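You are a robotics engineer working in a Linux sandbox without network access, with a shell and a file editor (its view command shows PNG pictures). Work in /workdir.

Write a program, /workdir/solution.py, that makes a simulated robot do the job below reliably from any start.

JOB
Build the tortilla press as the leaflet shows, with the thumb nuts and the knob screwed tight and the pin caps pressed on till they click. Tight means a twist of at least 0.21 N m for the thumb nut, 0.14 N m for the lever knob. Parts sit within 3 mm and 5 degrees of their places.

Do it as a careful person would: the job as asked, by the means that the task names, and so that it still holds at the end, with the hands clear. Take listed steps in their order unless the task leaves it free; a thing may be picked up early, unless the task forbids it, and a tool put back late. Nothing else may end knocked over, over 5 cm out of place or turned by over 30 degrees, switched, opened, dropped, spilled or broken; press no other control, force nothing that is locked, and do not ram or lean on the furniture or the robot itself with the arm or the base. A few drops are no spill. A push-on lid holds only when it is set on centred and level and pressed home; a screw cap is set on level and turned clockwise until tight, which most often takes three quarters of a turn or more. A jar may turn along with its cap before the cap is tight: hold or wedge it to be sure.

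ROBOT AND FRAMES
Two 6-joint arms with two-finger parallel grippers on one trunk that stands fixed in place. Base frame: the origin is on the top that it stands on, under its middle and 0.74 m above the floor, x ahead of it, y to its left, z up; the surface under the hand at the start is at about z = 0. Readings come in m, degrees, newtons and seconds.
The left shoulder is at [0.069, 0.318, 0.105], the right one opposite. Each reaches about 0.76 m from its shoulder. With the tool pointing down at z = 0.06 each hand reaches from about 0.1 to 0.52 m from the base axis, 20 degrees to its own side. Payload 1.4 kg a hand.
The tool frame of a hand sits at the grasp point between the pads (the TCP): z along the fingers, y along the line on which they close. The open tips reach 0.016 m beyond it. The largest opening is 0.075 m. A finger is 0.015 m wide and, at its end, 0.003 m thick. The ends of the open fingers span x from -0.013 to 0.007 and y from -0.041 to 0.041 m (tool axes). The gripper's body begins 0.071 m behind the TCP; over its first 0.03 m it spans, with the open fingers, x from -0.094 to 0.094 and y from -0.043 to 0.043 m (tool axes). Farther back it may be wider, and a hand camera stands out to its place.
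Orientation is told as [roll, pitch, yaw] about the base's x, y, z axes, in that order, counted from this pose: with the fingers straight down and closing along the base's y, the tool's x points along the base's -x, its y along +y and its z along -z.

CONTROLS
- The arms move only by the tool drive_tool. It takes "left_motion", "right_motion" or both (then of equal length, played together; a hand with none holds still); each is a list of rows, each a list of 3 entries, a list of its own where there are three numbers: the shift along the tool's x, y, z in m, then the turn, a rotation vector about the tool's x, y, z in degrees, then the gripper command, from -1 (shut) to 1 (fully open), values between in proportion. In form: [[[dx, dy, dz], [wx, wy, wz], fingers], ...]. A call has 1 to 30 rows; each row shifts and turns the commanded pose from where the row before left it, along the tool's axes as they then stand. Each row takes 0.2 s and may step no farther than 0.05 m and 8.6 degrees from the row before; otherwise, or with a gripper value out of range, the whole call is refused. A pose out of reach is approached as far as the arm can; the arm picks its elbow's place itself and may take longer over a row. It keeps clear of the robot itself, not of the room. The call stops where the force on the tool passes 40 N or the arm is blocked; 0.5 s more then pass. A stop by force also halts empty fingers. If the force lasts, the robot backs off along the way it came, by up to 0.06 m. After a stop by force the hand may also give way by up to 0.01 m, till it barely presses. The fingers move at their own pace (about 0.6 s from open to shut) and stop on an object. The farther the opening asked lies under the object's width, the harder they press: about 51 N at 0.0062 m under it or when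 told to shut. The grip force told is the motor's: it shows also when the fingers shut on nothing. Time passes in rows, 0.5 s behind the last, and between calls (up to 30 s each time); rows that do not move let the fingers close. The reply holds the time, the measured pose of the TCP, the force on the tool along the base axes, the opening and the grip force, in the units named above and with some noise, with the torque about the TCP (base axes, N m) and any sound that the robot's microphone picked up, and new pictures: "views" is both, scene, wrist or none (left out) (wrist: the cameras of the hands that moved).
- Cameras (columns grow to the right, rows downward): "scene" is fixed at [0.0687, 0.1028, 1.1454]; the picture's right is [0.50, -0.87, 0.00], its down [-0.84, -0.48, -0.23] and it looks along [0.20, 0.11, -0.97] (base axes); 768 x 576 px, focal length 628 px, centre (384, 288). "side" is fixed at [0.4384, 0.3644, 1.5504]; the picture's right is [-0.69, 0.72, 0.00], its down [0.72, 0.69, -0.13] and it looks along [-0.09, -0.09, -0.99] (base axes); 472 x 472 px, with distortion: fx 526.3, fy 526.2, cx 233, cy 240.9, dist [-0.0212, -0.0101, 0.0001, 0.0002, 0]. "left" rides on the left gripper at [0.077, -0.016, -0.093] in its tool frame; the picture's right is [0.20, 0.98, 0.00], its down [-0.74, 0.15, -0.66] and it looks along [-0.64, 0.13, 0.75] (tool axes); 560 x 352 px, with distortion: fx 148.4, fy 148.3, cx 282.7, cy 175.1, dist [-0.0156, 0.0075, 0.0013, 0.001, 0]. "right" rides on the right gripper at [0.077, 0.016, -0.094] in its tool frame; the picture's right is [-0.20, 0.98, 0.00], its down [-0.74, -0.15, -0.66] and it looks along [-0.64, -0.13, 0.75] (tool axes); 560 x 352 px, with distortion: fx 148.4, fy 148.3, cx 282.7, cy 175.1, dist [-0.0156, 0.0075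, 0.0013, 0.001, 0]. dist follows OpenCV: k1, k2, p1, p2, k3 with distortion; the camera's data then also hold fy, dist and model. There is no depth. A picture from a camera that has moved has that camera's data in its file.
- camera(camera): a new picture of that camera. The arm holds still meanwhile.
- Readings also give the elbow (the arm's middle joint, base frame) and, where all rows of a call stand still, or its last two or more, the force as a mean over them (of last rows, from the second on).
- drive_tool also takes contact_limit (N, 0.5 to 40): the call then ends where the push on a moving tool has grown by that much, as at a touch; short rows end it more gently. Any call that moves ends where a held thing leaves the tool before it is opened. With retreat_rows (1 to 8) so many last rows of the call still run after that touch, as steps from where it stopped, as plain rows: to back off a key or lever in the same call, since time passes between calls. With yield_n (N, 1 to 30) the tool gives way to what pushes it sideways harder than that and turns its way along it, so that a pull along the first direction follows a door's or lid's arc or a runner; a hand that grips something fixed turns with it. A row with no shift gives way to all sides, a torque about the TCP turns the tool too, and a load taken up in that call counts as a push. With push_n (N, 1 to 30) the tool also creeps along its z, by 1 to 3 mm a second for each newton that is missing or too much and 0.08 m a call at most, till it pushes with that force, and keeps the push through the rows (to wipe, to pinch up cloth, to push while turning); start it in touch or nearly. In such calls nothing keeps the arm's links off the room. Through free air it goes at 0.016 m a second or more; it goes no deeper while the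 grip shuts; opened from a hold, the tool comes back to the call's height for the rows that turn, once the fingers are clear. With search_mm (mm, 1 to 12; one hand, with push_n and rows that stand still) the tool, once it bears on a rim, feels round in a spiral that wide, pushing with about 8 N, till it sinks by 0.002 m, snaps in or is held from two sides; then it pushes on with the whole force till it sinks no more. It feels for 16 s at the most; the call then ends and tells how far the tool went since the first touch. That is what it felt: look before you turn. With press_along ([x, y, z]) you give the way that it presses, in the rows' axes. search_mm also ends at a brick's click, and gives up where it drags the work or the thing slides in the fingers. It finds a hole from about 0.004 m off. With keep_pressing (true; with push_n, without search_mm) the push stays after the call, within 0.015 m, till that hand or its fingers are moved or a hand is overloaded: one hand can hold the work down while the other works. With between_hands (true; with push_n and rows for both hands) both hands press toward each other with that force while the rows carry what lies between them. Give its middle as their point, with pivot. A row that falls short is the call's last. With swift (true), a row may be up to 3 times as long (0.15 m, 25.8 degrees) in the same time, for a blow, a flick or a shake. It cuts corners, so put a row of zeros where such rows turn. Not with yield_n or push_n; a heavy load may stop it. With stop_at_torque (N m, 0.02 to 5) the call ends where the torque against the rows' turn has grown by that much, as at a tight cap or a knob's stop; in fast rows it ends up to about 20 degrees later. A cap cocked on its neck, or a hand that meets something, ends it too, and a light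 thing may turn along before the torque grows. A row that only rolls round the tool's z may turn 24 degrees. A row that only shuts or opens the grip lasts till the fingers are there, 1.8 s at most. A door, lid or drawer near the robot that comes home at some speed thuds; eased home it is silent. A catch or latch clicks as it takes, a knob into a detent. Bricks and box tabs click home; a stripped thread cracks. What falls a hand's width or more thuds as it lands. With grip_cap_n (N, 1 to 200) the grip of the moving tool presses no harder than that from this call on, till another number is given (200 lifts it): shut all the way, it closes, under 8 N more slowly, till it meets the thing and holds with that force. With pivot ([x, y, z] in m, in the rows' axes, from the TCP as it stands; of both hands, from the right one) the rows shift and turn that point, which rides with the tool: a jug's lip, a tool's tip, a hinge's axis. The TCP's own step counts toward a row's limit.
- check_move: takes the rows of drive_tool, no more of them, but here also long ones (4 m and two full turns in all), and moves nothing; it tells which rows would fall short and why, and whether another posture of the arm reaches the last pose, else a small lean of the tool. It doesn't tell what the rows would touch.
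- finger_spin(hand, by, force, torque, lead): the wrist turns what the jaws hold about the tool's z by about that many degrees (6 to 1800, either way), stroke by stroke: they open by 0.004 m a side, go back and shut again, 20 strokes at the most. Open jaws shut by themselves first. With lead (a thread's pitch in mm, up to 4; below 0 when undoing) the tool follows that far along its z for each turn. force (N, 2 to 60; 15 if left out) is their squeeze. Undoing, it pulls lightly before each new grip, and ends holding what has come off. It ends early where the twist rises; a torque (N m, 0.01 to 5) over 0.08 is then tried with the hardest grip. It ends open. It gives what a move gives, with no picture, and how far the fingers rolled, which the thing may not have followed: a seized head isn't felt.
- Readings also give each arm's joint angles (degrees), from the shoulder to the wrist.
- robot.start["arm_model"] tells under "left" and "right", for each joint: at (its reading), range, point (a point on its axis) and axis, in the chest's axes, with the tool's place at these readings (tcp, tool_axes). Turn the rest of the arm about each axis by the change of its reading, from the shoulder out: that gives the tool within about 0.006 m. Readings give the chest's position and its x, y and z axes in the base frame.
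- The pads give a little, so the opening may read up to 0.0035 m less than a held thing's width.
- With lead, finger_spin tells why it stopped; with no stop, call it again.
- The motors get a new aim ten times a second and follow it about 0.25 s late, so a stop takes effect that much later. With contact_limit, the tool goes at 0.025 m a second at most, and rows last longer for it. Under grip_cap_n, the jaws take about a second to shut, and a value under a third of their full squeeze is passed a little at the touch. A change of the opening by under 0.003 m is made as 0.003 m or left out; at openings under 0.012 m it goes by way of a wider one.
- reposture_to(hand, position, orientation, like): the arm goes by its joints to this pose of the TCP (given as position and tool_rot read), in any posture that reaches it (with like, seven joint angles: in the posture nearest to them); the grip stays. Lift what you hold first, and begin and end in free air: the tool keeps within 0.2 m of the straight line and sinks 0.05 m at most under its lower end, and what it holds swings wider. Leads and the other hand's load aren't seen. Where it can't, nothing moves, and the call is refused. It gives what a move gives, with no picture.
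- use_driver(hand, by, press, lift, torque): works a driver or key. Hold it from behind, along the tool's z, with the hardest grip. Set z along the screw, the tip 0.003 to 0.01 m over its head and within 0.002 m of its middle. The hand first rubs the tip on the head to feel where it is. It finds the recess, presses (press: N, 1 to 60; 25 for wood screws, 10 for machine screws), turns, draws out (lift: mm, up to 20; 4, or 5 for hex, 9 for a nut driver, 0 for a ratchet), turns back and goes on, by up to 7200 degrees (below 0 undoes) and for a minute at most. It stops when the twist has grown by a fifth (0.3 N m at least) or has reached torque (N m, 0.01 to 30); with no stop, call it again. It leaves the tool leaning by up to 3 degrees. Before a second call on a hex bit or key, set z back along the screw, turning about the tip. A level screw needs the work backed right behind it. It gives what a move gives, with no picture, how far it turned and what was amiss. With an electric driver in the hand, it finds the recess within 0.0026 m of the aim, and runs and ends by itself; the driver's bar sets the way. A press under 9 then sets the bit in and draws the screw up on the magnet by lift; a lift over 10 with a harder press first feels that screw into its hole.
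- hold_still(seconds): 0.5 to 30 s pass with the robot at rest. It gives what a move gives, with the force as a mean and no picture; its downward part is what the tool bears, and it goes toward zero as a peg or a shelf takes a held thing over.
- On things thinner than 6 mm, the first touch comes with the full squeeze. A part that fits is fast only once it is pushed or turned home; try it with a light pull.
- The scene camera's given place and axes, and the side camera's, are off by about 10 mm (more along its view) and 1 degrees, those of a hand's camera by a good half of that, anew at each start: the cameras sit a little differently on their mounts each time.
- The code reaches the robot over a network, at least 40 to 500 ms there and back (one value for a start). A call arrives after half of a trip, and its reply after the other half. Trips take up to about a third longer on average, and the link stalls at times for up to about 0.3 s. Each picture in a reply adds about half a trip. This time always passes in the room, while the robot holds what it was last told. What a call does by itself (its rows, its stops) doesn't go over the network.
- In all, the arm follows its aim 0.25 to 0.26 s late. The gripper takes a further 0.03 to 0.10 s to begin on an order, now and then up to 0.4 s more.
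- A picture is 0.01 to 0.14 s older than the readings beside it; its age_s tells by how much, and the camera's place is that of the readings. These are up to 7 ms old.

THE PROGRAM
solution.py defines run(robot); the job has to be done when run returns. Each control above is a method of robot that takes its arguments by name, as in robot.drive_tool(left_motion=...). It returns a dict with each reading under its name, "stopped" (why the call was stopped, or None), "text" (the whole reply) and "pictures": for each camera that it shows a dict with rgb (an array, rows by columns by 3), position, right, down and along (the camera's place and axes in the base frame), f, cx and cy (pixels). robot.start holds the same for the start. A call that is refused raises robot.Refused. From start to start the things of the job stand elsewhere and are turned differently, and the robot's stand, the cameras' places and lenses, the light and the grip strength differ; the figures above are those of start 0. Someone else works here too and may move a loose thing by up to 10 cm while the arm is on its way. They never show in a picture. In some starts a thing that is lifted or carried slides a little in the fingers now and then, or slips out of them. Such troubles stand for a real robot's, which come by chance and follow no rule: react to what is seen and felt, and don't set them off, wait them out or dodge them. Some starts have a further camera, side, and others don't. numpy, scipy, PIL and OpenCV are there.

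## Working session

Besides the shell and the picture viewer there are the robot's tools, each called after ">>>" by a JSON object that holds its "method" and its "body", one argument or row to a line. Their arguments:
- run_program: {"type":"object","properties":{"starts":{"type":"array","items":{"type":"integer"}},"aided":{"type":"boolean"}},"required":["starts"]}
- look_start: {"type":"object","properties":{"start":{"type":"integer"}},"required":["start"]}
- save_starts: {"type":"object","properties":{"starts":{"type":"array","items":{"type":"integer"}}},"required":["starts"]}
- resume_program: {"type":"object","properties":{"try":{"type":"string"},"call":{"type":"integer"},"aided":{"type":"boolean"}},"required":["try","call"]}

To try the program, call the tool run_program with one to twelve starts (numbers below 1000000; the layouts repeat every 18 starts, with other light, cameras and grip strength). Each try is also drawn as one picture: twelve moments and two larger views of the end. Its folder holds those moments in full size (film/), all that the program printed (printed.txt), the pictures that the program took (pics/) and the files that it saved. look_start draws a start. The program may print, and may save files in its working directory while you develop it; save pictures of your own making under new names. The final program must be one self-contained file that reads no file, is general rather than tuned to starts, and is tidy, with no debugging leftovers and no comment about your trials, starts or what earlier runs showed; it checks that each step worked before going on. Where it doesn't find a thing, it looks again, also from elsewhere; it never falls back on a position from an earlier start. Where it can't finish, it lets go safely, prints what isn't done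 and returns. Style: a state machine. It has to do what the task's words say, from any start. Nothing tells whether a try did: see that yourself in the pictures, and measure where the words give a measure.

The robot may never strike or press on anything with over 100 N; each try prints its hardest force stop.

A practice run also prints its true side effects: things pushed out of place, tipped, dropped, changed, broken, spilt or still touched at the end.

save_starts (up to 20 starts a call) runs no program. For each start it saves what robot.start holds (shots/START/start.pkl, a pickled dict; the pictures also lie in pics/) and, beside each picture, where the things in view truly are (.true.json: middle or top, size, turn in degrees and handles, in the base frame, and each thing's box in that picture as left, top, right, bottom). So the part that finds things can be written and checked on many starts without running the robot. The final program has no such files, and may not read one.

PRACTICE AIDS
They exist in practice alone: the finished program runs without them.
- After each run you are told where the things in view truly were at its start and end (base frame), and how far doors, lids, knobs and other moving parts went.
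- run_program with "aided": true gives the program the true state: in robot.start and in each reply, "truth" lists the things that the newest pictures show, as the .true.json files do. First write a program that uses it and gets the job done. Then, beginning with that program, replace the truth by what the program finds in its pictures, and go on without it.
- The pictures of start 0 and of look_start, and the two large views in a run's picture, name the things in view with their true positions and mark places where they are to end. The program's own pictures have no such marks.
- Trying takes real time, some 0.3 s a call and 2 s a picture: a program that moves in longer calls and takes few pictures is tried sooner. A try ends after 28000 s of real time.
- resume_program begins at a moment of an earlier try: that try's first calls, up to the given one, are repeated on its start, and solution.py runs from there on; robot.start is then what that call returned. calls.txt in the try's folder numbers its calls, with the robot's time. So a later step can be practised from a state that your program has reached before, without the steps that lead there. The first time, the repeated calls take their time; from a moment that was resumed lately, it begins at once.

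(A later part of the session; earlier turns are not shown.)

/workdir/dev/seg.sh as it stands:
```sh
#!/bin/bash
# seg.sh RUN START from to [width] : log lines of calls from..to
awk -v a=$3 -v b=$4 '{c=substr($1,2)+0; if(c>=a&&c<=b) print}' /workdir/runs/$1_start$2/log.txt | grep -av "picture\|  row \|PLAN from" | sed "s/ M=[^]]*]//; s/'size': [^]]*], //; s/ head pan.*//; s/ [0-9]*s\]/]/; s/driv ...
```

>>> {"method": "run_program", "body": {
  "starts": [100,101,102,103,104,105,106,107,108,109,110,111],
  "aided": false
}}

```text
start 100: the program ran to its end; ended at 3134 s after 1055 calls; force stops 0; side effects: none; picture: runs/048_start100/film.png
truly, at the start (base frame, m): press base middle [0.366, -0.062, 0.021], turned -87.0 degrees; hinge bracket middle [0.166, 0.148, 0.025], turned -10.0 degrees; lever bracket middle [0.301, -0.291, 0.046], turned 161.0 degrees; pressing plate middle [0.452, 0.365, 0.031], turned -91.0 degrees; pivot pin middle [0.34, 0.143, 0.011], turned 25.0 degrees; wear pad middle [0.478, -0.22, 0.009], turned 44.0 degrees; press lever middle [0.513, -0.47, 0.017], turned -95.0 degrees; pivot pin middle [0.4, 0.134, 0.011], turned 25.0 degrees; thumb nut middle [0.135, 0.069, 0.008], turned 135.0 degrees; thumb nut middle [0.459, 0.176, 0.008], turned 128.0 degrees; thumb nut middle [0.144, 0.009, 0.008], turned -35.0 degrees; thumb nut middle [0.376, -0.397, 0.008], turned -141.0 degrees; pin cap middle [0.266, -0.218, 0.011], turned -37.0 degrees; pin cap middle [0.329, -0.197, 0.011], turned -14.0 degrees; lever knob middle [0.633, -0.35, 0.017], turned -97.0 degrees; pin rest middle [0.369, 0.127, 0.007], turned -98.0 degrees
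truly, at the end (base frame, m): press base middle [0.367, -0.062, 0.021], turned -87.0 degrees; hinge bracket middle [0.485, -0.056, 0.051], turned -86.0 degrees; lever bracket middle [0.249, -0.069, 0.072], turned 93.0 degrees; pressing plate middle [0.388, -0.061, 0.057], turned -87.0 degrees; pivot pin middle [0.484, -0.052, 0.061], turned 4.0 degrees; wear pad middle [0.357, -0.062, 0.085], turned 4.0 degrees; press lever middle [0.36, -0.062, 0.11], turned -87.0 degrees; pivot pin middle [0.25, -0.066, 0.103], turned 3.0 degrees; thumb nut middle [0.48, 0.013, 0.037], turned 152.0 degrees; thumb nut middle [0.252, -0.126, 0.037], turned 67.0 degrees; thumb nut middle [0.489, -0.123, 0.037], turned -99.0 degrees; thumb nut middle [0.246, -0.012, 0.037], turned -80.0 degrees; pin cap middle [0.251, -0.097, 0.103], turned -177.0 degrees; pin cap middle [0.487, -0.084, 0.061], turned -176.0 degrees; lever knob middle [0.466, -0.056, 0.132], turned -56.0 degrees
lever bracket: done
hinge bracket: done
thumb nut 1: the nut slipped out of the fingers
thumb nut 1: done
thumb nut 2: done
thumb nut 3: done
thumb nut 4: done
plate: done
hinge pin: done
hinge cap: done
wear pad: done
lever: done
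lever pin: done
lever cap: done
knob: done
The tortilla press is built.

start 101: the program ran to its end; ended at 2844 s after 1017 calls; force stops 0; side effects: none; picture: runs/048_start101/film.png
truly, at the start (base frame, m): press base middle [0.365, 0.155, 0.021], turned -90.0 degrees; hinge bracket middle [0.239, 0.564, 0.025], turned -71.0 degrees; lever bracket middle [0.469, -0.063, 0.046], turned -89.0 degrees; pressing plate middle [0.451, 0.547, 0.031], turned 23.0 degrees; pivot pin middle [0.343, 0.31, 0.011], turned 26.0 degrees; wear pad middle [0.374, -0.074, 0.009], turned 171.0 degrees; press lever middle [0.3, -0.308, 0.017], turned 150.0 degrees; pivot pin middle [0.403, 0.303, 0.011], turned 26.0 degrees; thumb nut middle [0.151, -0.036, 0.008], turned 76.0 degrees; thumb nut middle [0.473, 0.332, 0.008], turned 18.0 degrees; thumb nut middle [0.147, 0.107, 0.008], turned -30.0 degrees; thumb nut middle [0.093, 0.032, 0.008], turned 145.0 degrees; pin cap middle [0.299, 0.019, 0.011], turned -62.0 degrees; pin cap middle [0.38, 0.01, 0.011], turned -62.0 degrees; lever knob middle [0.181, -0.119, 0.017], turned 178.0 degrees; pin rest middle [0.372, 0.295, 0.007], turned -97.0 degrees
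truly, at the end (base frame, m): press base middle [0.365, 0.155, 0.021], turned -90.0 degrees; hinge bracket middle [0.484, 0.156, 0.051], turned -90.0 degrees; lever bracket middle [0.248, 0.156, 0.072], turned -90.0 degrees; pressing plate middle [0.386, 0.155, 0.057], turned -90.0 degrees; pivot pin middle [0.484, 0.158, 0.061], turned -2.0 degrees; wear pad middle [0.355, 0.155, 0.085], turned -179.0 degrees; press lever middle [0.356, 0.156, 0.11], turned -90.0 degrees; pivot pin middle [0.247, 0.159, 0.103], turned 0.0 degrees; thumb nut middle [0.247, 0.212, 0.037], turned 165.0 degrees; thumb nut middle [0.483, 0.223, 0.037], turned -37.0 degrees; thumb nut middle [0.247, 0.098, 0.037], turned -37.0 degrees; thumb nut middle [0.483, 0.087, 0.037], turned 65.0 degrees; pin cap middle [0.483, 0.127, 0.061], turned -2.0 degrees; pin cap middle [0.247, 0.128, 0.103], turned 180.0 degrees; lever knob middle [0.463, 0.156, 0.132], turned -115.0 degrees
lever bracket: done
hinge bracket: done
thumb nut 1: done
thumb nut 2: done
thumb nut 3: done
thumb nut 4: done
plate: done
hinge pin: done
hinge cap: done
wear pad: done
lever: done
lever pin: done
lever cap: done
knob: done
The tortilla press is built.

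start 102: the program ran to its end; ended at 3858 s after 1448 calls; force stops 0; side effects: press hinge pin is still touched; picture: runs/048_start102/film.png
truly, at the start (base frame, m): press base middle [0.342, -0.045, 0.021], turned -93.0 degrees; hinge bracket middle [0.226, 0.353, 0.025], turned 53.0 degrees; lever bracket middle [0.438, -0.538, 0.046], turned -158.0 degrees; pressing plate middle [0.482, 0.38, 0.031], turned -18.0 degrees; pivot pin middle [0.37, 0.155, 0.011], turned 16.0 degrees; wear pad middle [0.326, -0.314, 0.009], turned -24.0 degrees; press lever middle [0.275, -0.386, 0.017], turned 94.0 degrees; pivot pin middle [0.427, 0.137, 0.011], turned 16.0 degrees; thumb nut middle [0.089, 0.065, 0.008], turned -152.0 degrees; thumb nut middle [0.17, 0.203, 0.008], turned 25.0 degrees; thumb nut middle [0.258, -0.203, 0.008], turned 146.0 degrees; thumb nut middle [0.481, -0.291, 0.008], turned -74.0 degrees; pin cap middle [0.341, -0.249, 0.011], turned -43.0 degrees; pin cap middle [0.337, -0.208, 0.011], turned -15.0 degrees; lever knob middle [0.136, -0.216, 0.017], turned -91.0 degrees; pin rest middle [0.395, 0.135, 0.007], turned -108.0 degrees
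truly, at the end (base frame, m): press base middle [0.342, -0.046, 0.021], turned -93.0 degrees; hinge bracket middle [0.459, -0.052, 0.051], turned -92.0 degrees; lever bracket middle [0.223, -0.04, 0.072], turned -93.0 degrees; pressing plate middle [0.362, -0.048, 0.057], turned -93.0 degrees; pivot pin middle [0.228, 0.019, 0.101], turned -4.0 degrees; wear pad middle [0.332, -0.046, 0.085], turned -3.0 degrees; press lever middle [0.335, -0.046, 0.11], turned 87.0 degrees; pivot pin middle [0.46, -0.049, 0.061], turned -3.0 degrees; thumb nut middle [0.221, -0.097, 0.037], turned -178.0 degrees; thumb nut middle [0.456, -0.119, 0.037], turned -43.0 degrees; thumb nut middle [0.226, 0.017, 0.037], turned 163.0 degrees; thumb nut middle [0.463, 0.017, 0.037], turned -44.0 degrees; pin cap middle [0.458, -0.08, 0.061], turned 177.0 degrees; pin cap middle [0.337, -0.208, 0.011], turned -15.0 degrees; lever knob middle [0.136, -0.216, 0.017], turned -91.0 degrees; pin rest middle [0.394, 0.135, 0.007], turned -107.0 degrees
lever bracket: done
hinge bracket: done
thumb nut 1: done
thumb nut 2: done
thumb nut 3: done
thumb nut 4: done
plate: done
hinge pin: done
hinge cap: done
wear pad: done
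lever: done
lever pin: the pin does not go into its place
lever pin: the pin does not go into its place
lever pin: no free way for the right arm
lever pin: the pin does not go into its place
lever pin: the pin does not go into its place
lever pin: the pin does not go into its place

start 103: the program ran to its end; ended at 2453 s after 898 calls; force stops 0; side effects: none; picture: runs/048_start103/film.png
truly, at the start (base frame, m): press base middle [0.311, 0.042, 0.021], turned -84.0 degrees; hinge bracket middle [0.194, 0.382, 0.025], turned -180.0 degrees; lever bracket middle [0.233, -0.162, 0.046], turned -6.0 degrees; pressing plate middle [0.459, 0.417, 0.031], turned -88.0 degrees; pivot pin middle [0.376, 0.227, 0.011], turned 50.0 degrees; wear pad middle [0.299, -0.251, 0.009], turned 5.0 degrees; press lever middle [0.261, -0.462, 0.017], turned 143.0 degrees; pivot pin middle [0.433, 0.244, 0.011], turned 50.0 degrees; thumb nut middle [0.205, 0.195, 0.008], turned 153.0 degrees; thumb nut middle [0.509, 0.155, 0.008], turned 55.0 degrees; thumb nut middle [0.118, -0.195, 0.008], turned -166.0 degrees; thumb nut middle [0.407, -0.22, 0.008], turned -107.0 degrees; pin cap middle [0.261, -0.109, 0.011], turned -24.0 degrees; pin cap middle [0.374, -0.132, 0.011], turned -42.0 degrees; lever knob middle [0.474, -0.286, 0.017], turned 180.0 degrees; pin rest middle [0.408, 0.225, 0.007], turned -73.0 degrees
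truly, at the end (base frame, m): press base middle [0.311, 0.042, 0.021], turned -84.0 degrees; hinge bracket middle [0.428, 0.053, 0.051], turned 96.0 degrees; lever bracket middle [0.193, 0.028, 0.072], turned -84.0 degrees; pressing plate middle [0.331, 0.043, 0.057], turned -84.0 degrees; pivot pin middle [0.192, 0.032, 0.103], turned -174.0 degrees; wear pad middle [0.301, 0.04, 0.085], turned 6.0 degrees; press lever middle [0.3, 0.04, 0.11], turned -84.0 degrees; pivot pin middle [0.428, 0.056, 0.061], turned -174.0 degrees; thumb nut middle [0.199, -0.028, 0.037], turned 77.0 degrees; thumb nut middle [0.421, 0.122, 0.037], turned 25.0 degrees; thumb nut middle [0.435, -0.014, 0.037], turned 72.0 degrees; thumb nut middle [0.187, 0.086, 0.037], turned -75.0 degrees; pin cap middle [0.195, 0.001, 0.103], turned -174.0 degrees; pin cap middle [0.431, 0.025, 0.061], turned -174.0 degrees; lever knob middle [0.406, 0.051, 0.132], turned -122.0 degrees
lever bracket: done
hinge bracket: done
thumb nut 1: done
thumb nut 2: done
thumb nut 3: done
thumb nut 4: done
plate: done
hinge pin: done
hinge cap: done
wear pad: done
lever: done
lever pin: done
lever cap: done
knob: done
The tortilla press is built.

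start 104: the program ran to its end; ended at 1815 s after 758 calls; force stops 0; side effects: none; picture: runs/048_start104/film.png
truly, at the start (base frame, m): press base middle [0.369, 0.242, 0.021], turned -90.0 degrees; hinge bracket middle [0.145, 0.527, 0.025], turned -135.0 degrees; lever bracket middle [0.332, -0.095, 0.046], turned -147.0 degrees; pressing plate middle [0.389, 0.592, 0.031], turned -74.0 degrees; pivot pin middle [0.31, 0.404, 0.011], turned 41.0 degrees; wear pad middle [0.294, 0.063, 0.009], turned 93.0 degrees; press lever middle [0.55, -0.182, 0.017], turned 163.0 degrees; pivot pin middle [0.37, 0.411, 0.011], turned 41.0 degrees; thumb nut middle [0.074, 0.169, 0.008], turned -68.0 degrees; thumb nut middle [0.423, 0.407, 0.008], turned 44.0 degrees; thumb nut middle [0.171, 0.367, 0.008], turned 93.0 degrees; thumb nut middle [0.178, 0.182, 0.008], turned 18.0 degrees; pin cap middle [0.415, 0.063, 0.011], turned -36.0 degrees; pin cap middle [0.424, 0.107, 0.011], turned 2.0 degrees; lever knob middle [0.183, 0.101, 0.017], turned -73.0 degrees; pin rest middle [0.341, 0.397, 0.007], turned -83.0 degrees
truly, at the end (base frame, m): press base middle [0.369, 0.242, 0.021], turned -90.0 degrees; hinge bracket middle [0.487, 0.243, 0.051], turned 91.0 degrees; lever bracket middle [0.25, 0.241, 0.072], turned -90.0 degrees; pressing plate middle [0.389, 0.592, 0.031], turned -74.0 degrees; pivot pin middle [0.31, 0.404, 0.011], turned 41.0 degrees; wear pad middle [0.294, 0.063, 0.009], turned 93.0 degrees; press lever middle [0.55, -0.182, 0.017], turned 163.0 degrees; pivot pin middle [0.37, 0.411, 0.011], turned 41.0 degrees; thumb nut middle [0.302, 0.164, 0.034], turned -90.0 degrees; thumb nut middle [0.25, 0.298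, 0.037], turned 49.0 degrees; thumb nut middle [0.486, 0.311, 0.037], turned 1.0 degrees; thumb nut middle [0.251, 0.184, 0.037], turned -20.0 degrees; pin cap middle [0.415, 0.063, 0.011], turned -36.0 degrees; pin cap middle [0.424, 0.107, 0.011], turned 2.0 degrees; lever knob middle [0.183, 0.101, 0.017], turned -73.0 degrees; pin rest middle [0.341, 0.397, 0.007], turned -83.0 degrees
lever bracket: done
hinge bracket: done
thumb nut 1: done
thumb nut 2: done
thumb nut 3: done
thumb nut 4: the nut slipped out of the fingers
thumb nut 4: no nut is to be found
thumb nut 4: no nut is to be found
thumb nut 4: no nut is to be found
Not done: thumb nut 4, plate, hinge pin, hinge cap, wear pad, lever, lever pin, lever cap, knob

start 105: the program ran to its end; ended at 2558 s after 964 calls; force stops 0; side effects: none; picture: runs/048_start105/film.png
truly, at the start (base frame, m): press base middle [0.3, -0.023, 0.021], turned -90.0 degrees; hinge bracket middle [0.177, 0.325, 0.025], turned -117.0 degrees; lever bracket middle [0.448, -0.282, 0.046], turned 3.0 degrees; pressing plate middle [0.454, 0.435, 0.031], turned 13.0 degrees; pivot pin middle [0.277, 0.175, 0.011], turned 44.0 degrees; wear pad middle [0.42, -0.464, 0.009], turned -161.0 degrees; press lever middle [0.19, -0.449, 0.017], turned -85.0 degrees; pivot pin middle [0.336, 0.185, 0.011], turned 44.0 degrees; thumb nut middle [0.203, 0.148, 0.008], turned 163.0 degrees; thumb nut middle [0.395, 0.155, 0.008], turned -46.0 degrees; thumb nut middle [0.331, -0.26, 0.008], turned -22.0 degrees; thumb nut middle [0.443, -0.196, 0.008], turned -123.0 degrees; pin cap middle [0.26, -0.187, 0.011], turned -49.0 degrees; pin cap middle [0.321, -0.197, 0.011], turned -53.0 degrees; lever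 knob middle [0.221, -0.299, 0.017], turned -66.0 degrees; pin rest middle [0.309, 0.169, 0.007], turned -80.0 degrees
truly, at the end (base frame, m): press base middle [0.3, -0.024, 0.021], turned -90.0 degrees; hinge bracket middle [0.418, -0.024, 0.051], turned -90.0 degrees; lever bracket middle [0.181, -0.024, 0.072], turned -90.0 degrees; pressing plate middle [0.321, -0.024, 0.057], turned -90.0 degrees; pivot pin middle [0.419, -0.021, 0.061], turned -1.0 degrees; wear pad middle [0.29, -0.024, 0.085], turned 180.0 degrees; press lever middle [0.292, -0.024, 0.11], turned -90.0 degrees; pivot pin middle [0.181, -0.022, 0.103], turned 0.0 degrees; thumb nut middle [0.182, -0.081, 0.037], turned 92.0 degrees; thumb nut middle [0.418, 0.044, 0.037], turned -69.0 degrees; thumb nut middle [0.182, 0.033, 0.037], turned 63.0 degrees; thumb nut middle [0.418, -0.092, 0.037], turned -173.0 degrees; pin cap middle [0.418, -0.053, 0.061], turned 179.0 degrees; pin cap middle [0.181, -0.054, 0.103], turned -180.0 degrees; lever knob middle [0.398, -0.024, 0.132], turned 27.0 degrees
lever bracket: done
hinge bracket: done
thumb nut 1: done
thumb nut 2: done
thumb nut 3: done
thumb nut 4: done
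plate: done
hinge pin: done
hinge cap: done
wear pad: done
lever: done
lever pin: done
lever cap: done
knob: done
The tortilla press is built.

start 106: the program ran to its end; ended at 3231 s after 1044 calls; force stops 0; side effects: none; picture: runs/048_start106/film.png
truly, at the start (base frame, m): press base middle [0.362, -0.066, 0.021], turned -95.0 degrees; hinge bracket middle [0.194, 0.141, 0.025], turned -168.0 degrees; lever bracket middle [0.101, -0.122, 0.046], turned 66.0 degrees; pressing plate middle [0.543, 0.35, 0.031], turned -41.0 degrees; pivot pin middle [0.335, 0.17, 0.011], turned 18.0 degrees; wear pad middle [0.514, -0.43, 0.009], turned 38.0 degrees; press lever middle [0.328, -0.424, 0.017], turned 128.0 degrees; pivot pin middle [0.393, 0.155, 0.011], turned 18.0 degrees; thumb nut middle [0.508, 0.163, 0.008], turned -61.0 degrees; thumb nut middle [0.431, 0.082, 0.008], turned -48.0 degrees; thumb nut middle [0.41, -0.26, 0.008], turned 61.0 degrees; thumb nut middle [0.593, -0.357, 0.008], turned -136.0 degrees; pin cap middle [0.318, -0.244, 0.011], turned -36.0 degrees; pin cap middle [0.372, -0.209, 0.011], turned -14.0 degrees; lever knob middle [0.481, -0.238, 0.017], turned 67.0 degrees; pin rest middle [0.361, 0.152, 0.007], turned -105.0 degrees
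truly, at the end (base frame, m): press base middle [0.362, -0.066, 0.021], turned -96.0 degrees; hinge bracket middle [0.48, -0.077, 0.051], turned 84.0 degrees; lever bracket middle [0.244, -0.053, 0.072], turned -95.0 degrees; pressing plate middle [0.383, -0.068, 0.057], turned -96.0 degrees; pivot pin middle [0.244, -0.051, 0.103], turned -5.0 degrees; wear pad middle [0.352, -0.065, 0.085], turned -6.0 degrees; press lever middle [0.354, -0.065, 0.11], turned -96.0 degrees; thumb nut middle [0.239, -0.111, 0.037], turned -111.0 degrees; thumb nut middle [0.25, 0.002, 0.037], turned 99.0 degrees; thumb nut middle [0.473, -0.145, 0.037], turned -132.0 degrees; pin cap middle [0.242, -0.083, 0.103], turned 175.0 degrees; pin cap middle [0.477, -0.105, 0.061], turned 175.0 degrees; lever knob middle [0.46, -0.075, 0.132], turned 85.0 degrees
lever bracket: done
hinge bracket: done
thumb nut 1: done
thumb nut 2: done
thumb nut 3: done
thumb nut 4: done
plate: done
hinge pin: done
hinge cap: done
wear pad: done
lever: done
lever pin: done
lever cap: done
knob: done
The tortilla press is built.

start 107: the program ran to its end; ended at 2137 s after 795 calls; force stops 0; side effects: none; picture: runs/048_start107/film.png
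truly, at the start (base frame, m): press base middle [0.361, 0.238, 0.021], turned -93.0 degrees; hinge bracket middle [0.187, 0.519, 0.025], turned -30.0 degrees; lever bracket middle [0.136, -0.068, 0.046], turned 97.0 degrees; pressing plate middle [0.454, 0.619, 0.031], turned 2.0 degrees; pivot pin middle [0.329, 0.42, 0.011], turned 25.0 degrees; wear pad middle [0.354, -0.06, 0.009], turned -18.0 degrees; press lever middle [0.367, -0.238, 0.017], turned -126.0 degrees; pivot pin middle [0.389, 0.411, 0.011], turned 25.0 degrees; thumb nut middle [0.136, 0.189, 0.008], turned -96.0 degrees; thumb nut middle [0.451, 0.461, 0.008], turned -73.0 degrees; thumb nut middle [0.479, 0.045, 0.008], turned -172.0 degrees; thumb nut middle [0.267, 0.04, 0.008], turned -105.0 degrees; pin cap middle [0.356, 0.078, 0.011], turned -20.0 degrees; pin cap middle [0.402, 0.072, 0.011], turned -40.0 degrees; lever knob middle [0.496, -0.048, 0.017], turned -126.0 degrees; pin rest middle [0.357, 0.405, 0.007], turned -98.0 degrees
truly, at the end (base frame, m): press base middle [0.36, 0.237, 0.021], turned -93.0 degrees; hinge bracket middle [0.478, 0.232, 0.051], turned -92.0 degrees; lever bracket middle [0.241, 0.242, 0.072], turned -93.0 degrees; pressing plate middle [0.381, 0.237, 0.057], turned -93.0 degrees; pivot pin middle [0.478, 0.235, 0.061], turned -4.0 degrees; wear pad middle [0.35, 0.239, 0.085], turned -3.0 degrees; press lever middle [0.349, 0.236, 0.11], turned -92.0 degrees; pivot pin middle [0.24, 0.245, 0.103], turned -3.0 degrees; thumb nut middle [0.239, 0.186, 0.037], turned -148.0 degrees; thumb nut middle [0.481, 0.299, 0.037], turned -110.0 degrees; thumb nut middle [0.475, 0.164, 0.037], turned 179.0 degrees; thumb nut middle [0.245, 0.3, 0.037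], turned -20.0 degrees; pin cap middle [0.239, 0.214, 0.103], turned 177.0 degrees; pin cap middle [0.476, 0.204, 0.061], turned -4.0 degrees; lever knob middle [0.455, 0.232, 0.132], turned -92.0 degrees; pin rest middle [0.357, 0.405, 0.007], turned -98.0 degrees
lever bracket: done
hinge bracket: done
thumb nut 1: done
thumb nut 2: done
thumb nut 3: done
thumb nut 4: done
plate: done
hinge pin: done
hinge cap: done
wear pad: done
lever: done
lever pin: done
lever cap: done
knob: done
The tortilla press is built.

start 108: the program ran to its end; ended at 2499 s after 1025 calls; force stops 0; side effects: none; picture: runs/048_start108/film.png
truly, at the start (base frame, m): press base middle [0.37, 0.25, 0.021], turned -91.0 degrees; hinge bracket middle [0.162, 0.366, 0.025], turned -104.0 degrees; lever bracket middle [0.341, -0.159, 0.046], turned -69.0 degrees; pressing plate middle [0.347, 0.669, 0.031], turned -42.0 degrees; pivot pin middle [0.359, 0.415, 0.011], turned 58.0 degrees; wear pad middle [0.125, -0.096, 0.009], turned -30.0 degrees; press lever middle [0.53, -0.119, 0.017], turned -110.0 degrees; pivot pin middle [0.414, 0.44, 0.011], turned 58.0 degrees; thumb nut middle [0.142, 0.226, 0.008], turned -70.0 degrees; thumb nut middle [0.489, 0.38, 0.008], turned -109.0 degrees; thumb nut middle [0.274, 0.102, 0.008], turned -142.0 degrees; thumb nut middle [0.338, 0.037, 0.008], turned 151.0 degrees; pin cap middle [0.459, 0.111, 0.011], turned -25.0 degrees; pin cap middle [0.358, 0.126, 0.011], turned -25.0 degrees; lever knob middle [0.086, 0.078, 0.017], turned -128.0 degrees; pin rest middle [0.391, 0.418, 0.007], turned -66.0 degrees
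truly, at the end (base frame, m): press base middle [0.369, 0.249, 0.021], turned -91.0 degrees; hinge bracket middle [0.487, 0.248, 0.051], turned -90.0 degrees; lever bracket middle [0.251, 0.25, 0.072], turned -90.0 degrees; pressing plate middle [0.39, 0.249, 0.057], turned -91.0 degrees; pivot pin middle [0.487, 0.251, 0.061], turned -2.0 degrees; wear pad middle [0.358, 0.25, 0.085], turned -1.0 degrees; press lever middle [0.361, 0.249, 0.11], turned -90.0 degrees; pivot pin middle [0.251, 0.253, 0.103], turned -1.0 degrees; thumb nut middle [0.486, 0.18, 0.037], turned -169.0 degrees; thumb nut middle [0.488, 0.316, 0.037], turned -140.0 degrees; thumb nut middle [0.25, 0.194, 0.037], turned -163.0 degrees; thumb nut middle [0.252, 0.308, 0.037], turned -135.0 degrees; pin cap middle [0.251, 0.221, 0.103], turned -1.0 degrees; pin cap middle [0.486, 0.219, 0.061], turned -2.0 degrees; lever knob middle [0.468, 0.248, 0.132], turned 28.0 degrees; pin rest middle [0.391, 0.418, 0.007], turned -66.0 degrees
lever bracket: done
hinge bracket: done
thumb nut 1: done
thumb nut 2: done
thumb nut 3: done
thumb nut 4: done
plate: done
hinge pin: done
hinge cap: done
wear pad: done
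lever: done
lever pin: done
lever cap: done
knob: done
The tortilla press is built.

start 109: the program ran to its end; ended at 2316 s after 891 calls; force stops 0; side effects: none; picture: runs/048_start109/film.png
truly, at the start (base frame, m): press base middle [0.366, -0.252, 0.021], turned -81.0 degrees; hinge bracket middle [0.184, -0.089, 0.025], turned 177.0 degrees; lever bracket middle [0.128, -0.477, 0.046], turned 133.0 degrees; pressing plate middle [0.47, 0.142, 0.031], turned -73.0 degrees; pivot pin middle [0.321, -0.054, 0.011], turned 45.0 degrees; wear pad middle [0.147, -0.26, 0.009], turned -79.0 degrees; press lever middle [0.519, -0.637, 0.017], turned 15.0 degrees; pivot pin middle [0.38, -0.042, 0.011], turned 45.0 degrees; thumb nut middle [0.469, -0.031, 0.008], turned 79.0 degrees; thumb nut middle [0.192, 0.006, 0.008], turned -84.0 degrees; thumb nut middle [0.425, -0.512, 0.008], turned 156.0 degrees; thumb nut middle [0.161, -0.379, 0.008], turned -85.0 degrees; pin cap middle [0.257, -0.4, 0.011], turned -3.0 degrees; pin cap middle [0.473, -0.414, 0.011], turned -25.0 degrees; lever knob middle [0.237, -0.461, 0.017], turned 1.0 degrees; pin rest middle [0.352, -0.059, 0.007], turned -79.0 degrees
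truly, at the end (base frame, m): press base middle [0.366, -0.252, 0.021], turned -81.0 degrees; hinge bracket middle [0.483, -0.234, 0.051], turned 99.0 degrees; lever bracket middle [0.249, -0.27, 0.072], turned -81.0 degrees; pressing plate middle [0.386, -0.248, 0.057], turned -81.0 degrees; pivot pin middle [0.482, -0.231, 0.061], turned 9.0 degrees; wear pad middle [0.355, -0.254, 0.085], turned -172.0 degrees; press lever middle [0.357, -0.253, 0.11], turned -81.0 degrees; pivot pin middle [0.248, -0.267, 0.103], turned 9.0 degrees; thumb nut middle [0.472, -0.166, 0.037], turned 53.0 degrees; thumb nut middle [0.24, -0.214, 0.037], turned -126.0 degrees; thumb nut middle [0.258, -0.326, 0.037], turned 115.0 degrees; thumb nut middle [0.493, -0.301, 0.037], turned 160.0 degrees; pin cap middle [0.253, -0.298, 0.103], turned 9.0 degrees; pin cap middle [0.487, -0.262, 0.061], turned 9.0 degrees; lever knob middle [0.462, -0.236, 0.132], turned 59.0 degrees
lever bracket: done
hinge bracket: done
thumb nut 1: done
thumb nut 2: done
thumb nut 3: done
thumb nut 4: done
plate: done
hinge pin: done
hinge cap: done
wear pad: done
lever: done
lever pin: done
lever cap: done
knob: done
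The tortilla press is built.

start 110: the program ran to its end; ended at 2675 s after 952 calls; force stops 0; side effects: none; picture: runs/048_start110/film.png
truly, at the start (base frame, m): press base middle [0.382, 0.164, 0.021], turned -89.0 degrees; hinge bracket middle [0.159, 0.399, 0.025], turned -73.0 degrees; lever bracket middle [0.156, 0.111, 0.046], turned -82.0 degrees; pressing plate middle [0.445, 0.494, 0.031], turned -98.0 degrees; pivot pin middle [0.296, 0.312, 0.011], turned 42.0 degrees; wear pad middle [0.487, -0.115, 0.009], turned 86.0 degrees; press lever middle [0.212, -0.158, 0.017], turned -122.0 degrees; pivot pin middle [0.356, 0.32, 0.011], turned 42.0 degrees; thumb nut middle [0.289, -0.015, 0.008], turned 81.0 degrees; thumb nut middle [0.488, 0.315, 0.008], turned 30.0 degrees; thumb nut middle [0.084, 0.149, 0.008], turned 67.0 degrees; thumb nut middle [0.492, -0.247, 0.008], turned 59.0 degrees; pin cap middle [0.445, 0.025, 0.011], turned -3.0 degrees; pin cap middle [0.417, -0.041, 0.011], turned -16.0 degrees; lever knob middle [0.567, -0.136, 0.017], turned -39.0 degrees; pin rest middle [0.328, 0.305, 0.007], turned -82.0 degrees
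truly, at the end (base frame, m): press base middle [0.381, 0.164, 0.021], turned -89.0 degrees; hinge bracket middle [0.499, 0.165, 0.051], turned -89.0 degrees; lever bracket middle [0.264, 0.164, 0.072], turned -89.0 degrees; pressing plate middle [0.402, 0.165, 0.057], turned -90.0 degrees; pivot pin middle [0.499, 0.167, 0.061], turned 0.0 degrees; wear pad middle [0.371, 0.165, 0.085], turned 1.0 degrees; press lever middle [0.373, 0.165, 0.11], turned -90.0 degrees; pivot pin middle [0.264, 0.167, 0.103], turned 1.0 degrees; thumb nut middle [0.264, 0.106, 0.037], turned 76.0 degrees; thumb nut middle [0.499, 0.234, 0.037], turned -57.0 degrees; thumb nut middle [0.263, 0.22, 0.037], turned 121.0 degrees; thumb nut middle [0.5, 0.098, 0.037], turned 73.0 degrees; pin cap middle [0.264, 0.136, 0.103], turned 1.0 degrees; pin cap middle [0.499, 0.135, 0.061], turned 0.0 degrees; lever knob middle [0.479, 0.166, 0.132], turned -2.0 degrees
lever bracket: done
hinge bracket: done
thumb nut 1: done
thumb nut 2: done
thumb nut 3: done
thumb nut 4: done
plate: done
hinge pin: done
hinge cap: done
wear pad: done
lever: done
lever pin: done
lever cap: done
knob: done
The tortilla press is built.

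start 111: the program ran to its end; ended at 2103 s after 796 calls; force stops 0; side effects: none; picture: runs/048_start111/film.png
truly, at the start (base frame, m): press base middle [0.35, 0.158, 0.021], turned -87.0 degrees; hinge bracket middle [0.17, 0.425, 0.025], turned 33.0 degrees; lever bracket middle [0.243, -0.15, 0.046], turned -101.0 degrees; pressing plate middle [0.521, 0.602, 0.031], turned -35.0 degrees; pivot pin middle [0.363, 0.34, 0.011], turned 62.0 degrees; wear pad middle [0.156, -0.053, 0.009], turned 156.0 degrees; press lever middle [0.36, -0.177, 0.017], turned -13.0 degrees; pivot pin middle [0.416, 0.368, 0.011], turned 62.0 degrees; thumb nut middle [0.273, -0.029, 0.008], turned 98.0 degrees; thumb nut middle [0.491, 0.373, 0.008], turned 116.0 degrees; thumb nut middle [0.088, 0.062, 0.008], turned 104.0 degrees; thumb nut middle [0.548, -0.271, 0.008], turned 74.0 degrees; pin cap middle [0.295, 0.025, 0.011], turned -55.0 degrees; pin cap middle [0.473, 0.028, 0.011], turned -48.0 degrees; lever knob middle [0.457, -0.079, 0.017], turned 68.0 degrees; pin rest middle [0.395, 0.344, 0.007], turned -62.0 degrees
truly, at the end (base frame, m): press base middle [0.35, 0.159, 0.021], turned -87.0 degrees; hinge bracket middle [0.468, 0.165, 0.051], turned -87.0 degrees; lever bracket middle [0.232, 0.153, 0.072], turned -86.0 degrees; pressing plate middle [0.521, 0.602, 0.031], turned -35.0 degrees; pivot pin middle [0.363, 0.34, 0.011], turned 62.0 degrees; wear pad middle [0.156, -0.053, 0.009], turned 156.0 degrees; press lever middle [0.36, -0.177, 0.017], turned -13.0 degrees; pivot pin middle [0.416, 0.368, 0.011], turned 62.0 degrees; thumb nut middle [0.228, 0.209, 0.037], turned -178.0 degrees; thumb nut middle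 [0.235, 0.095, 0.037], turned 71.0 degrees; thumb nut middle [0.463, 0.233, 0.037], turned 136.0 degrees; pin cap middle [0.295, 0.025, 0.011], turned -55.0 degrees; pin cap middle [0.473, 0.028, 0.011], turned -48.0 degrees; lever knob middle [0.457, -0.079, 0.017], turned 68.0 degrees; pin rest middle [0.395, 0.344, 0.007], turned -62.0 degrees
lever bracket: done
hinge bracket: done
thumb nut 1: done
thumb nut 2: done
thumb nut 3: the nut slipped out of the fingers
thumb nut 3: done
thumb nut 4: no nut is to be found
thumb nut 4: no nut is to be found
thumb nut 4: no nut is to be found
Not done: thumb nut 4, plate, hinge pin, hinge cap, wear pad, lever, lever pin, lever cap, knob
```

```bash
cd /workdir/dev; python3 score.py 048 2>&1 | cut -c1-220; for s in 100 104 111; do echo == $s; grep -E "TROUBLE|FORGET|LIE True|heard" ../runs/048_start$s/log.txt | cut -c1-200 | head -12; done
```

```text
/workdir/runs/048_start100
   plate None
   hinge cap None
   wear pad None
   lever cap None
   knob None
/workdir/runs/048_start101
   plate None
   hinge cap None
   wear pad None
   lever cap None
   knob None
/workdir/runs/048_start102
   plate None
   hinge cap None
   wear pad None
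/workdir/runs/048_start103
   plate None
   hinge cap None
   wear pad None
   lever cap None
   knob None
/workdir/runs/048_start104
/workdir/runs/048_start105
   plate None
   hinge cap None
   wear pad None
   lever cap None
   knob None
/workdir/runs/048_start106
   plate None
   hinge cap None
   wear pad None
   lever cap None
   knob None
/workdir/runs/048_start107
   plate None
   hinge cap None
   wear pad None
   lever cap None
   knob None
/workdir/runs/048_start108
   plate None
   hinge cap None
   wear pad None
   lever cap None
   knob None
/workdir/runs/048_start109
   plate None
   hinge cap None
   wear pad None
   lever cap None
   knob None
/workdir/runs/048_start110
   plate None
   hinge cap None
   wear pad None
   lever cap None
   knob None
/workdir/runs/048_start111
== 100
[109 306s] FORGET nut [146.82   5.36  33.28]
[109 306s] TROUBLE the nut slipped out of the fingers
[400 1204s] FORGET nut [145.22   4.95   7.8 ]
[400 1204s] LIE True nut 0 [ 0. -6. -6. -6.] el 32 d 186 0.5s
[402 1209s] FORGET nut [144.97   4.5    7.8 ]
[402 1209s] LIE True nut 0 [  0. -12. -12. -12.] el 32 d 184 0.5s
[665 1996s] drive_tool l n=6 p=[483.22 -20.29  67.59] lag=[ 14.93  47.06 -29.03] dq=[3.75 0.48 0.91 7.84 6.68 0.69] F=[-2.4, 14.3, 0.7] M=[0.22, -0.02, 0.01] w=21.7/58.7 r n=6 p=[486.72 -91.33  71.71]
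[901 2675s] drive_tool l n=6 p=[247.93 -33.49 105.  ] lag=[ -1.65  12.73 -18.65] dq=[ 1.52  0.69  2.    1.79 -1.6  -0.16] F=[-1.3, 14.5, 0.6] M=[0.1, -0.06, -0.01] w=22.0/58.8 r n=6 p=[ 254.13 -107.14
== 104
[385 943s] FORGET nut [360.68 145.35  73.57]
[385 943s] TROUBLE the nut slipped out of the fingers
[510 1230s] TROUBLE no nut is to be found
[633 1517s] TROUBLE no nut is to be found
[756 1805s] TROUBLE no nut is to be found
== 111
[276 772s] FORGET nut [84.22 65.09 42.07]
[276 772s] TROUBLE the nut slipped out of the fingers
[304 837s] FORGET nut [ 296.73 -106.      7.8 ]
[304 837s] LIE True nut 0 [ 0. -6. -6. -6.] el 30 d 180 0.5s
[306 842s] FORGET nut [ 296.65 -106.47    7.8 ]
[306 842s] LIE True nut 0 [  0. -12. -12. -12.] el 29 d 179 0.5s
[520 1406s] TROUBLE no nut is to be found
[657 1750s] TROUBLE no nut is to be found
[794 2094s] TROUBLE no nut is to be found
```

```bash
cd /workdir/dev; grep -nE "STATE|TROUBLE|SHORT|SITS|ASIDE|RETAKEN|MOVE " ../runs/048_start102/log.txt | awk '/STATE choose lever$/{f=1} f' | cut -c1-170 | head -90
```

```text
1408:[624 1691s] STATE choose lever
1415:[625 1691s] MOVE right 3.2  [ 278.1  -375.32   16.67] way [0. 0. 1.] grip [-62.   0.  20. 178.  -0.  23.] 1.1s
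1416:[625 1691s] STATE fetch lever
1426:[628 1698s] STATE choose lever
1447:[633 1706s] MOVE right 0.25  [ 292.72 -299.94   16.71] way [0. 0. 1.] grip [ -2.   0.  20.  -0. 165.  -0.] 2.6s
1448:[633 1706s] STATE fetch lever
1464:[643 1728s] STATE fit lever
1508:[664 1788s] SHORT 0.9
1515:[666 1791s] SITS insert True 1.8 [-1.43  0.21  0.54  0.07 -0.19  0.19]
1524:[670 1797s] SITS check_seat True 2.0 [-1.85  0.43  0.29  0.22  0.18  0.21]
1525:[670 1797s] STATE tick_off lever
1528:[671 1799s] STATE review lever pin
1534:[673 1805s] ASIDE left True [-0.67 -0.38]
1540:[675 1811s] ASIDE right True [-0.3   0.73]
1588:[700 1880s] SHORT 1.4
1595:[702 1883s] SITS insert True 1.7 [ 0.87 -0.28  0.61  0.16 -0.42  0.04]
1598:[704 1888s] RETAKEN lever
1599:[704 1888s] STATE review lever pin
1605:[706 1890s] ASIDE left True [-0.44  0.23]
1611:[708 1900s] ASIDE right True [-0.52  0.21]
1612:[708 1900s] STATE choose lever pin
1619:[709 1900s] MOVE right 1.0  [369.18 166.4   11.15] way [-0.14 -0.43  0.89] grip [   0.    6.    9. -112.  112.   27.] 1.1s
1620:[709 1900s] STATE fetch lever pin
1635:[720 1929s] STATE fit lever pin
1718:[759 2035s] SHORT 51.2
1801:[797 2129s] SHORT 50.7
1876:[832 2217s] SHORT 52.8
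1883:[835 2221s] TROUBLE the pin does not go into its place
1884:[835 2221s] STATE recover lever pin
1893:[839 2228s] STATE put_away lever pin
1894:[839 2228s] STATE set_down lever pin
1907:[847 2246s] STATE review lever pin
1913:[849 2254s] ASIDE left True [-0.66  0.31]
1919:[851 2259s] ASIDE right True [-0.61  0.47]
1920:[851 2259s] STATE choose lever pin
1958:[862 2294s] MOVE right 0.01  [142.18 -24.85  11.2 ] way [0. 0. 1.] grip [   0.   10.   10.  127. -127.    0.] 5.9s
1959:[862 2294s] STATE fetch lever pin
1976:[874 2326s] STATE fit lever pin
2041:[905 2408s] SHORT 52.1
2091:[927 2464s] SHORT 42.8
2135:[946 2513s] SHORT 43.5
2142:[949 2520s] TROUBLE the pin does not go into its place
2143:[949 2520s] STATE recover lever pin
2151:[953 2527s] STATE put_away lever pin
2152:[953 2527s] STATE set_down lever pin
2166:[961 2544s] STATE review lever pin
2172:[963 2551s] ASIDE left True [-0.78 -0.43]
2178:[965 2576s] ASIDE right True [-0.73 -0.31]
2179:[965 2576s] STATE choose lever pin
2186:[966 2576s] TROUBLE no free way for the right arm
2187:[966 2576s] STATE recover lever pin
2191:[969 2605s] STATE review lever pin
2197:[971 2614s] ASIDE left True [-0.22  0.63]
2203:[973 2622s] ASIDE right True [-0.39  0.62]
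2204:[973 2622s] STATE choose lever pin
2236:[984 2656s] MOVE right 0.13  [121.75   7.22   8.52] way [0. 0. 1.] grip [   0.   11.   10. -127.  127.    0.] 5.7s
2237:[984 2656s] STATE fetch lever pin
2251:[993 2675s] STATE fit lever pin
2338:[1033 2784s] SHORT 52.4
2431:[1076 2891s] SHORT 52.9
2515:[1115 2988s] SHORT 53.0
2522:[1118 2992s] TROUBLE the pin does not go into its place
2523:[1118 2992s] STATE recover lever pin
2532:[1122 3000s] STATE put_away lever pin
2533:[1122 3000s] STATE set_down lever pin
2548:[1131 3020s] STATE review lever pin
2554:[1133 3026s] ASIDE left True [-0.47  0.22]
2560:[1135 3036s] ASIDE right True [-0.53  0.23]
2561:[1135 3036s] STATE choose lever pin
2595:[1144 3069s] MOVE right 0.56  [138.72  20.35  11.2 ] way [0. 0. 1.] grip [   0.    7.   10. -118.  118.   19.] 5.4s
2596:[1144 3069s] STATE fetch lever pin
2610:[1153 3086s] STATE fit lever pin
2691:[1193 3191s] SHORT 52.7
2771:[1231 3294s] SHORT 46.4
2856:[1270 3390s] SHORT 52.5
2863:[1273 3395s] TROUBLE the pin does not go into its place
2864:[1273 3395s] STATE recover lever pin
2873:[1278 3407s] STATE put_away lever pin
2874:[1278 3407s] STATE set_down lever pin
2888:[1287 3427s] STATE review lever pin
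2894:[1289 3434s] ASIDE left True [-0.55 -0.03]
2900:[1291 3444s] ASIDE right True [-0.58  0.06]
2901:[1291 3444s] STATE choose lever pin
2933:[1302 3482s] MOVE left 0.83  [118.01  38.76  11.2 ] way [0. 0. 1.] grip [  0.  14.  10. 118. 118. -19.] 5.1s
2934:[1302 3482s] STATE fetch lever pin
2951:[1314 3514s] STATE fit lever pin
3049:[1361 3642s] SHORT 50.0
3143:[1405 3756s] SHORT 47.4
3223:[1441 3845s] SHORT 48.4
3230:[1444 3850s] TROUBLE the pin does not go into its place
```

```bash
cd /workdir/dev; export OMP_NUM_THREADS=1; bash seg.sh 048 102 624 645 150 | grep -vE "see (base|plate|hinge|fork|rest|pad|pin|knob|nut|cap|leaflet)"; grep -n "def draw_lever" -A14 ../src/s02*; sed -n 215,260p ../src/s08*
```

```text
[624] hold_still {seconds: 0.5} 
[624] CHECKPOINT tick_off done=10
[624] STATE choose lever
[625] see lever OK 0.63/179 d [0. 0. 0. 0. 0. -0.] sd [0.27 0.14 0.46 0.07 0.07 0.05] 0.06s
[625] SCAN found [] missing [] 0.9s
[625] MOVE right 3.2 [278.1 -375.32 16.67] way [0. 0. 1.] grip [-62. 0. 20. 178. -0. 23.] 1.1s
[625] STATE fetch lever
[626] r n=15 p=[341.02 -372.66 57.8 ] lag=[1.23 -1.81 3.05] dq=[-0.09 -0.23 -0.14 0.07 -0.63 -0.1 ] F=[-3.2, 2.0, 0.2] w=42.0/0.0 
[627] see lever NO 0.01/285 0.02/282 0.01/252 d [-0. 0. -0. 0. 0. 0.] sd [0.53 0.5 0.49 0.15 0.15 0.14] 0.20s
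[627] FORGET lever [278.1 -375.32 16.67]
[628] SCAN found [] missing [lever] 0.5s
[628] STATE choose lever
[629] SCAN found [] missing [lever] 0.9s
[630] r n=6 p=[233.53 -376.69 144.7 ] lag=[1.22 -1.53 3.95] dq=[-0.23 0.76 -1.01 0.62 -0.16 -0.21] F=[0.1, 0.3, 1.4] w=74.9/0.1 
[631] SCAN found [(lever, [292.0, -300.0])] missing [] 0.8s
[632] r n=5 p=[250.43 -318.48 143.5 ] lag=[1.11 -2.3 2.36] dq=[-0.54 0.25 -0.31 0.05 -0.24 -0.29] F=[-0.3, -0.6, 0.0] w=74.9/0.0 
[633] see lever OK 0.53/247 d [0.7 -0. 0. -0. 0. -0. ] sd [4.57 0.27 0.39 0.1 0.12 0.14] 0.04s
[633] SCAN found [] missing [] 0.5s
[633] MOVE right 0.25 [292.72 -299.94 16.71] way [0. 0. 1.] grip [-2. 0. 20. -0. 165. -0.] 2.6s
[633] STATE fetch lever
[634] r n=5 p=[292.11 -300.7 58.9 ] lag=[1.62 -0.88 4.17] dq=[-0.39 -0.13 -0.51 0.5 0.17 -0.56] F=[-1.0, -0.7, 1.7] w=42.0/0.0 
[635] see lever OK 0.55/265 0.56/264 0.55/265 d [0. -0.1 0.4 -0. 0. 0.1] sd [4.57 0.19 0.37 0.14 0.14 0.11] 0.21s
[636] r n=14 p=[292.29 -300.79 49.63] lag=[1.8 -1.12 1.83] dq=[-0.36 0.17 -0.21 0.03 -0.02 -0.3 ] F=[0.8, 0.2, 0.4] w=42.0/0.1 
[637] r n=14 p=[290.49 -300.1 47.74] lag=[0. -0.22 -0.07] dq=[-0.42 0.12 -0.06 -0.06 0.13 -0.57] F=[0.5, -0.2, 0.0] w=42.0/0.0 
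[638] see lever OK 0.54/271 0.54/269 0.54/271 d [-0. -0.2 0.1 -0. 0. 0. ] sd [4.56 0.18 0.31 0.13 0.13 0.1 ] 0.21s
[639] r n=4 p=[290.35 -299.28 24.78] lag=[-0.12 0.69 1.93] dq=[-0.29 -0.06 -0.4 0.51 0.19 -0.53] F=[0.2, 0.2, 0.9] w=42.0/0.0 
[640] r n=14 p=[290.66 -299.89 20.11] lag=[0.17 -0.21 0.31] dq=[-0.36 0.11 -0.13 -0. -0.07 -0.32] F=[-0.3, -0.1, 0.7] w=42.0/0.0 
[641] r n=2 p=[290.67 -299.89 20.01] lag=[0.03 -0.14 -0.04] dq=[-0.39 0.12 -0.12 -0.03 -0.07 -0.34] F=[-0.3, 0.5, 0.6] w=27.6/58.3 {grip_cap_n: 200} 
[642] r n=6 p=[290.73 -299.95 53.76] lag=[0.08 -0.48 -1.31] dq=[-0.49 0.52 0.21 -0.11 0.01 -0.47] F=[-0.5, 0.9, -3.2] w=27.4/57.9 
[643] see lever OK 0.59/231 0.59/231 0.59/231 d [-0.1 -0.1 -0.1 0.1 0.2 0.2] sd [0.81 0.28 0.46 0.68 0.37 0.12] 0.30s
[643] STATE fit lever
[644] r n=16 p=[332.32 -33.95 144.22] lag=[-0.37 -0.37 0.97] dq=[-0.38 -0.03 0.5 -0.21 0.03 -0.62] F=[-3.7, -5.0, -5.0] w=27.4/58.0 
[645] l n=25 p=[168.16 80.08 111.98] lag=[0.93 3.26 -2.58] dq=[1.02 0.5 -0.15 0.23 -0.18 1.08] F=[2.8, -0.2, 1.7] w=74.6/0.1 
[645] WATCH left True [-227.23 85.71 236.35] 0.9s
192:def draw_lever():
193-    shape = Shape().prism(oblong(0.4, LEVER_TOP + 0.2, -123.5, 123.5, 5), -14, 14, "y", fillet=0.5)
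194-    for side in (-1, 1):
195-        shape.circle(4.3, (LEVER_HOLE_Z, LEVER_HOLE_X), side * 14, side, "y")
196-    return stud(shape, (LEVER_STUD_X, 0), LEVER_TOP, LEVER_STUD_TOP)
197-
198-
199-def draw_pad():
200-    shape = Shape().prism(oblong(-40, 40, -14, 14, 5), 0.7, PAD_TOP, rounding=5)
201-    for x in (-25, 25):
202-        shape.circle(4.65, (x, 0), PAD_TOP, 1).circle(4.65, (x, 0), 0.7, -1)
203-    return shape
204-
205-
206-def draw_nut():
            return members, thing.shape
        shape = Shape()
        for member in members:
            shape.join(member.shape, inv(thing.pose) @ member.pose)
        return members, shape.done()

    def observe(self, picture, viewer, thing, leeway=None, plausible=lambda T: True):
        """Fits a thing, with all that is fitted to it, where it is expected; believes a good fit."""
        members, shape = self.assembly(thing)
        T, _, prior = self.belief.relation(viewer, thing)
        hidden = self.screen(viewer, members)
        fit, looser = fit_shape(picture, shape, T, prior, hidden), np.zeros((6, 6))
        for freedom, margin in () if leeway is None else ((leeway, 0.01), (12 * leeway, 0.05)):
            moved = fit_shape(picture, shape, T, prior + freedom, hidden)
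            if moved and moved.score > GOOD_FIT and moved.size > 25 and plausible(T @ twist(moved.offset)):
                gain = (moved.score - (fit.score if fit else 0) - margin) * moved.size
                before, after = (painted_share(picture, thing.guise, U, hidden) for U in (T, T @ twist(moved.offset)))
                if gain > 3 and after > before - 0.2 and evidence(moved, prior + freedom) > evidence(moved, prior) + 2:
                    fit, looser = moved, freedom
        if fit is None or fit.score < GOOD_FIT or fit.size < 15 or not plausible(T @ twist(fit.offset)):
            return None
        thing.blur(looser)
        self.belief.absorb(viewer, thing, fit)
        return fit

    def picture(self, camera):
        return Picture(self.robot.camera(camera=camera)["pictures"][camera])

    def wrist_picture(self, arm):
        """A picture from a hand that has come to rest; the first ones also tell how its camera sits."""
        for _ in range(4):
            before = arm.hand.pose
            self.drive({arm: [(arm.aim, arm.opening)]}, views="wrist")
            if apart(before, arm.hand.pose)[0] < 2 * MM:
                break
        picture = Picture(self.reply["pictures"][arm.name])
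        if arm.finger_fits < 5 and arm.held is None:
            T, _, prior = self.belief.relation(arm.camera, arm.hand)
            fit = fit_shape(picture, draw_finger_lines(arm.side, arm.width), T, prior,
                            self.screen(arm.camera, [arm.hand]))
            if fit and fit.score > 0.35:
                self.belief.absorb(arm.camera, arm.hand, fit)
                arm.finger_fits += 1
        return picture
```

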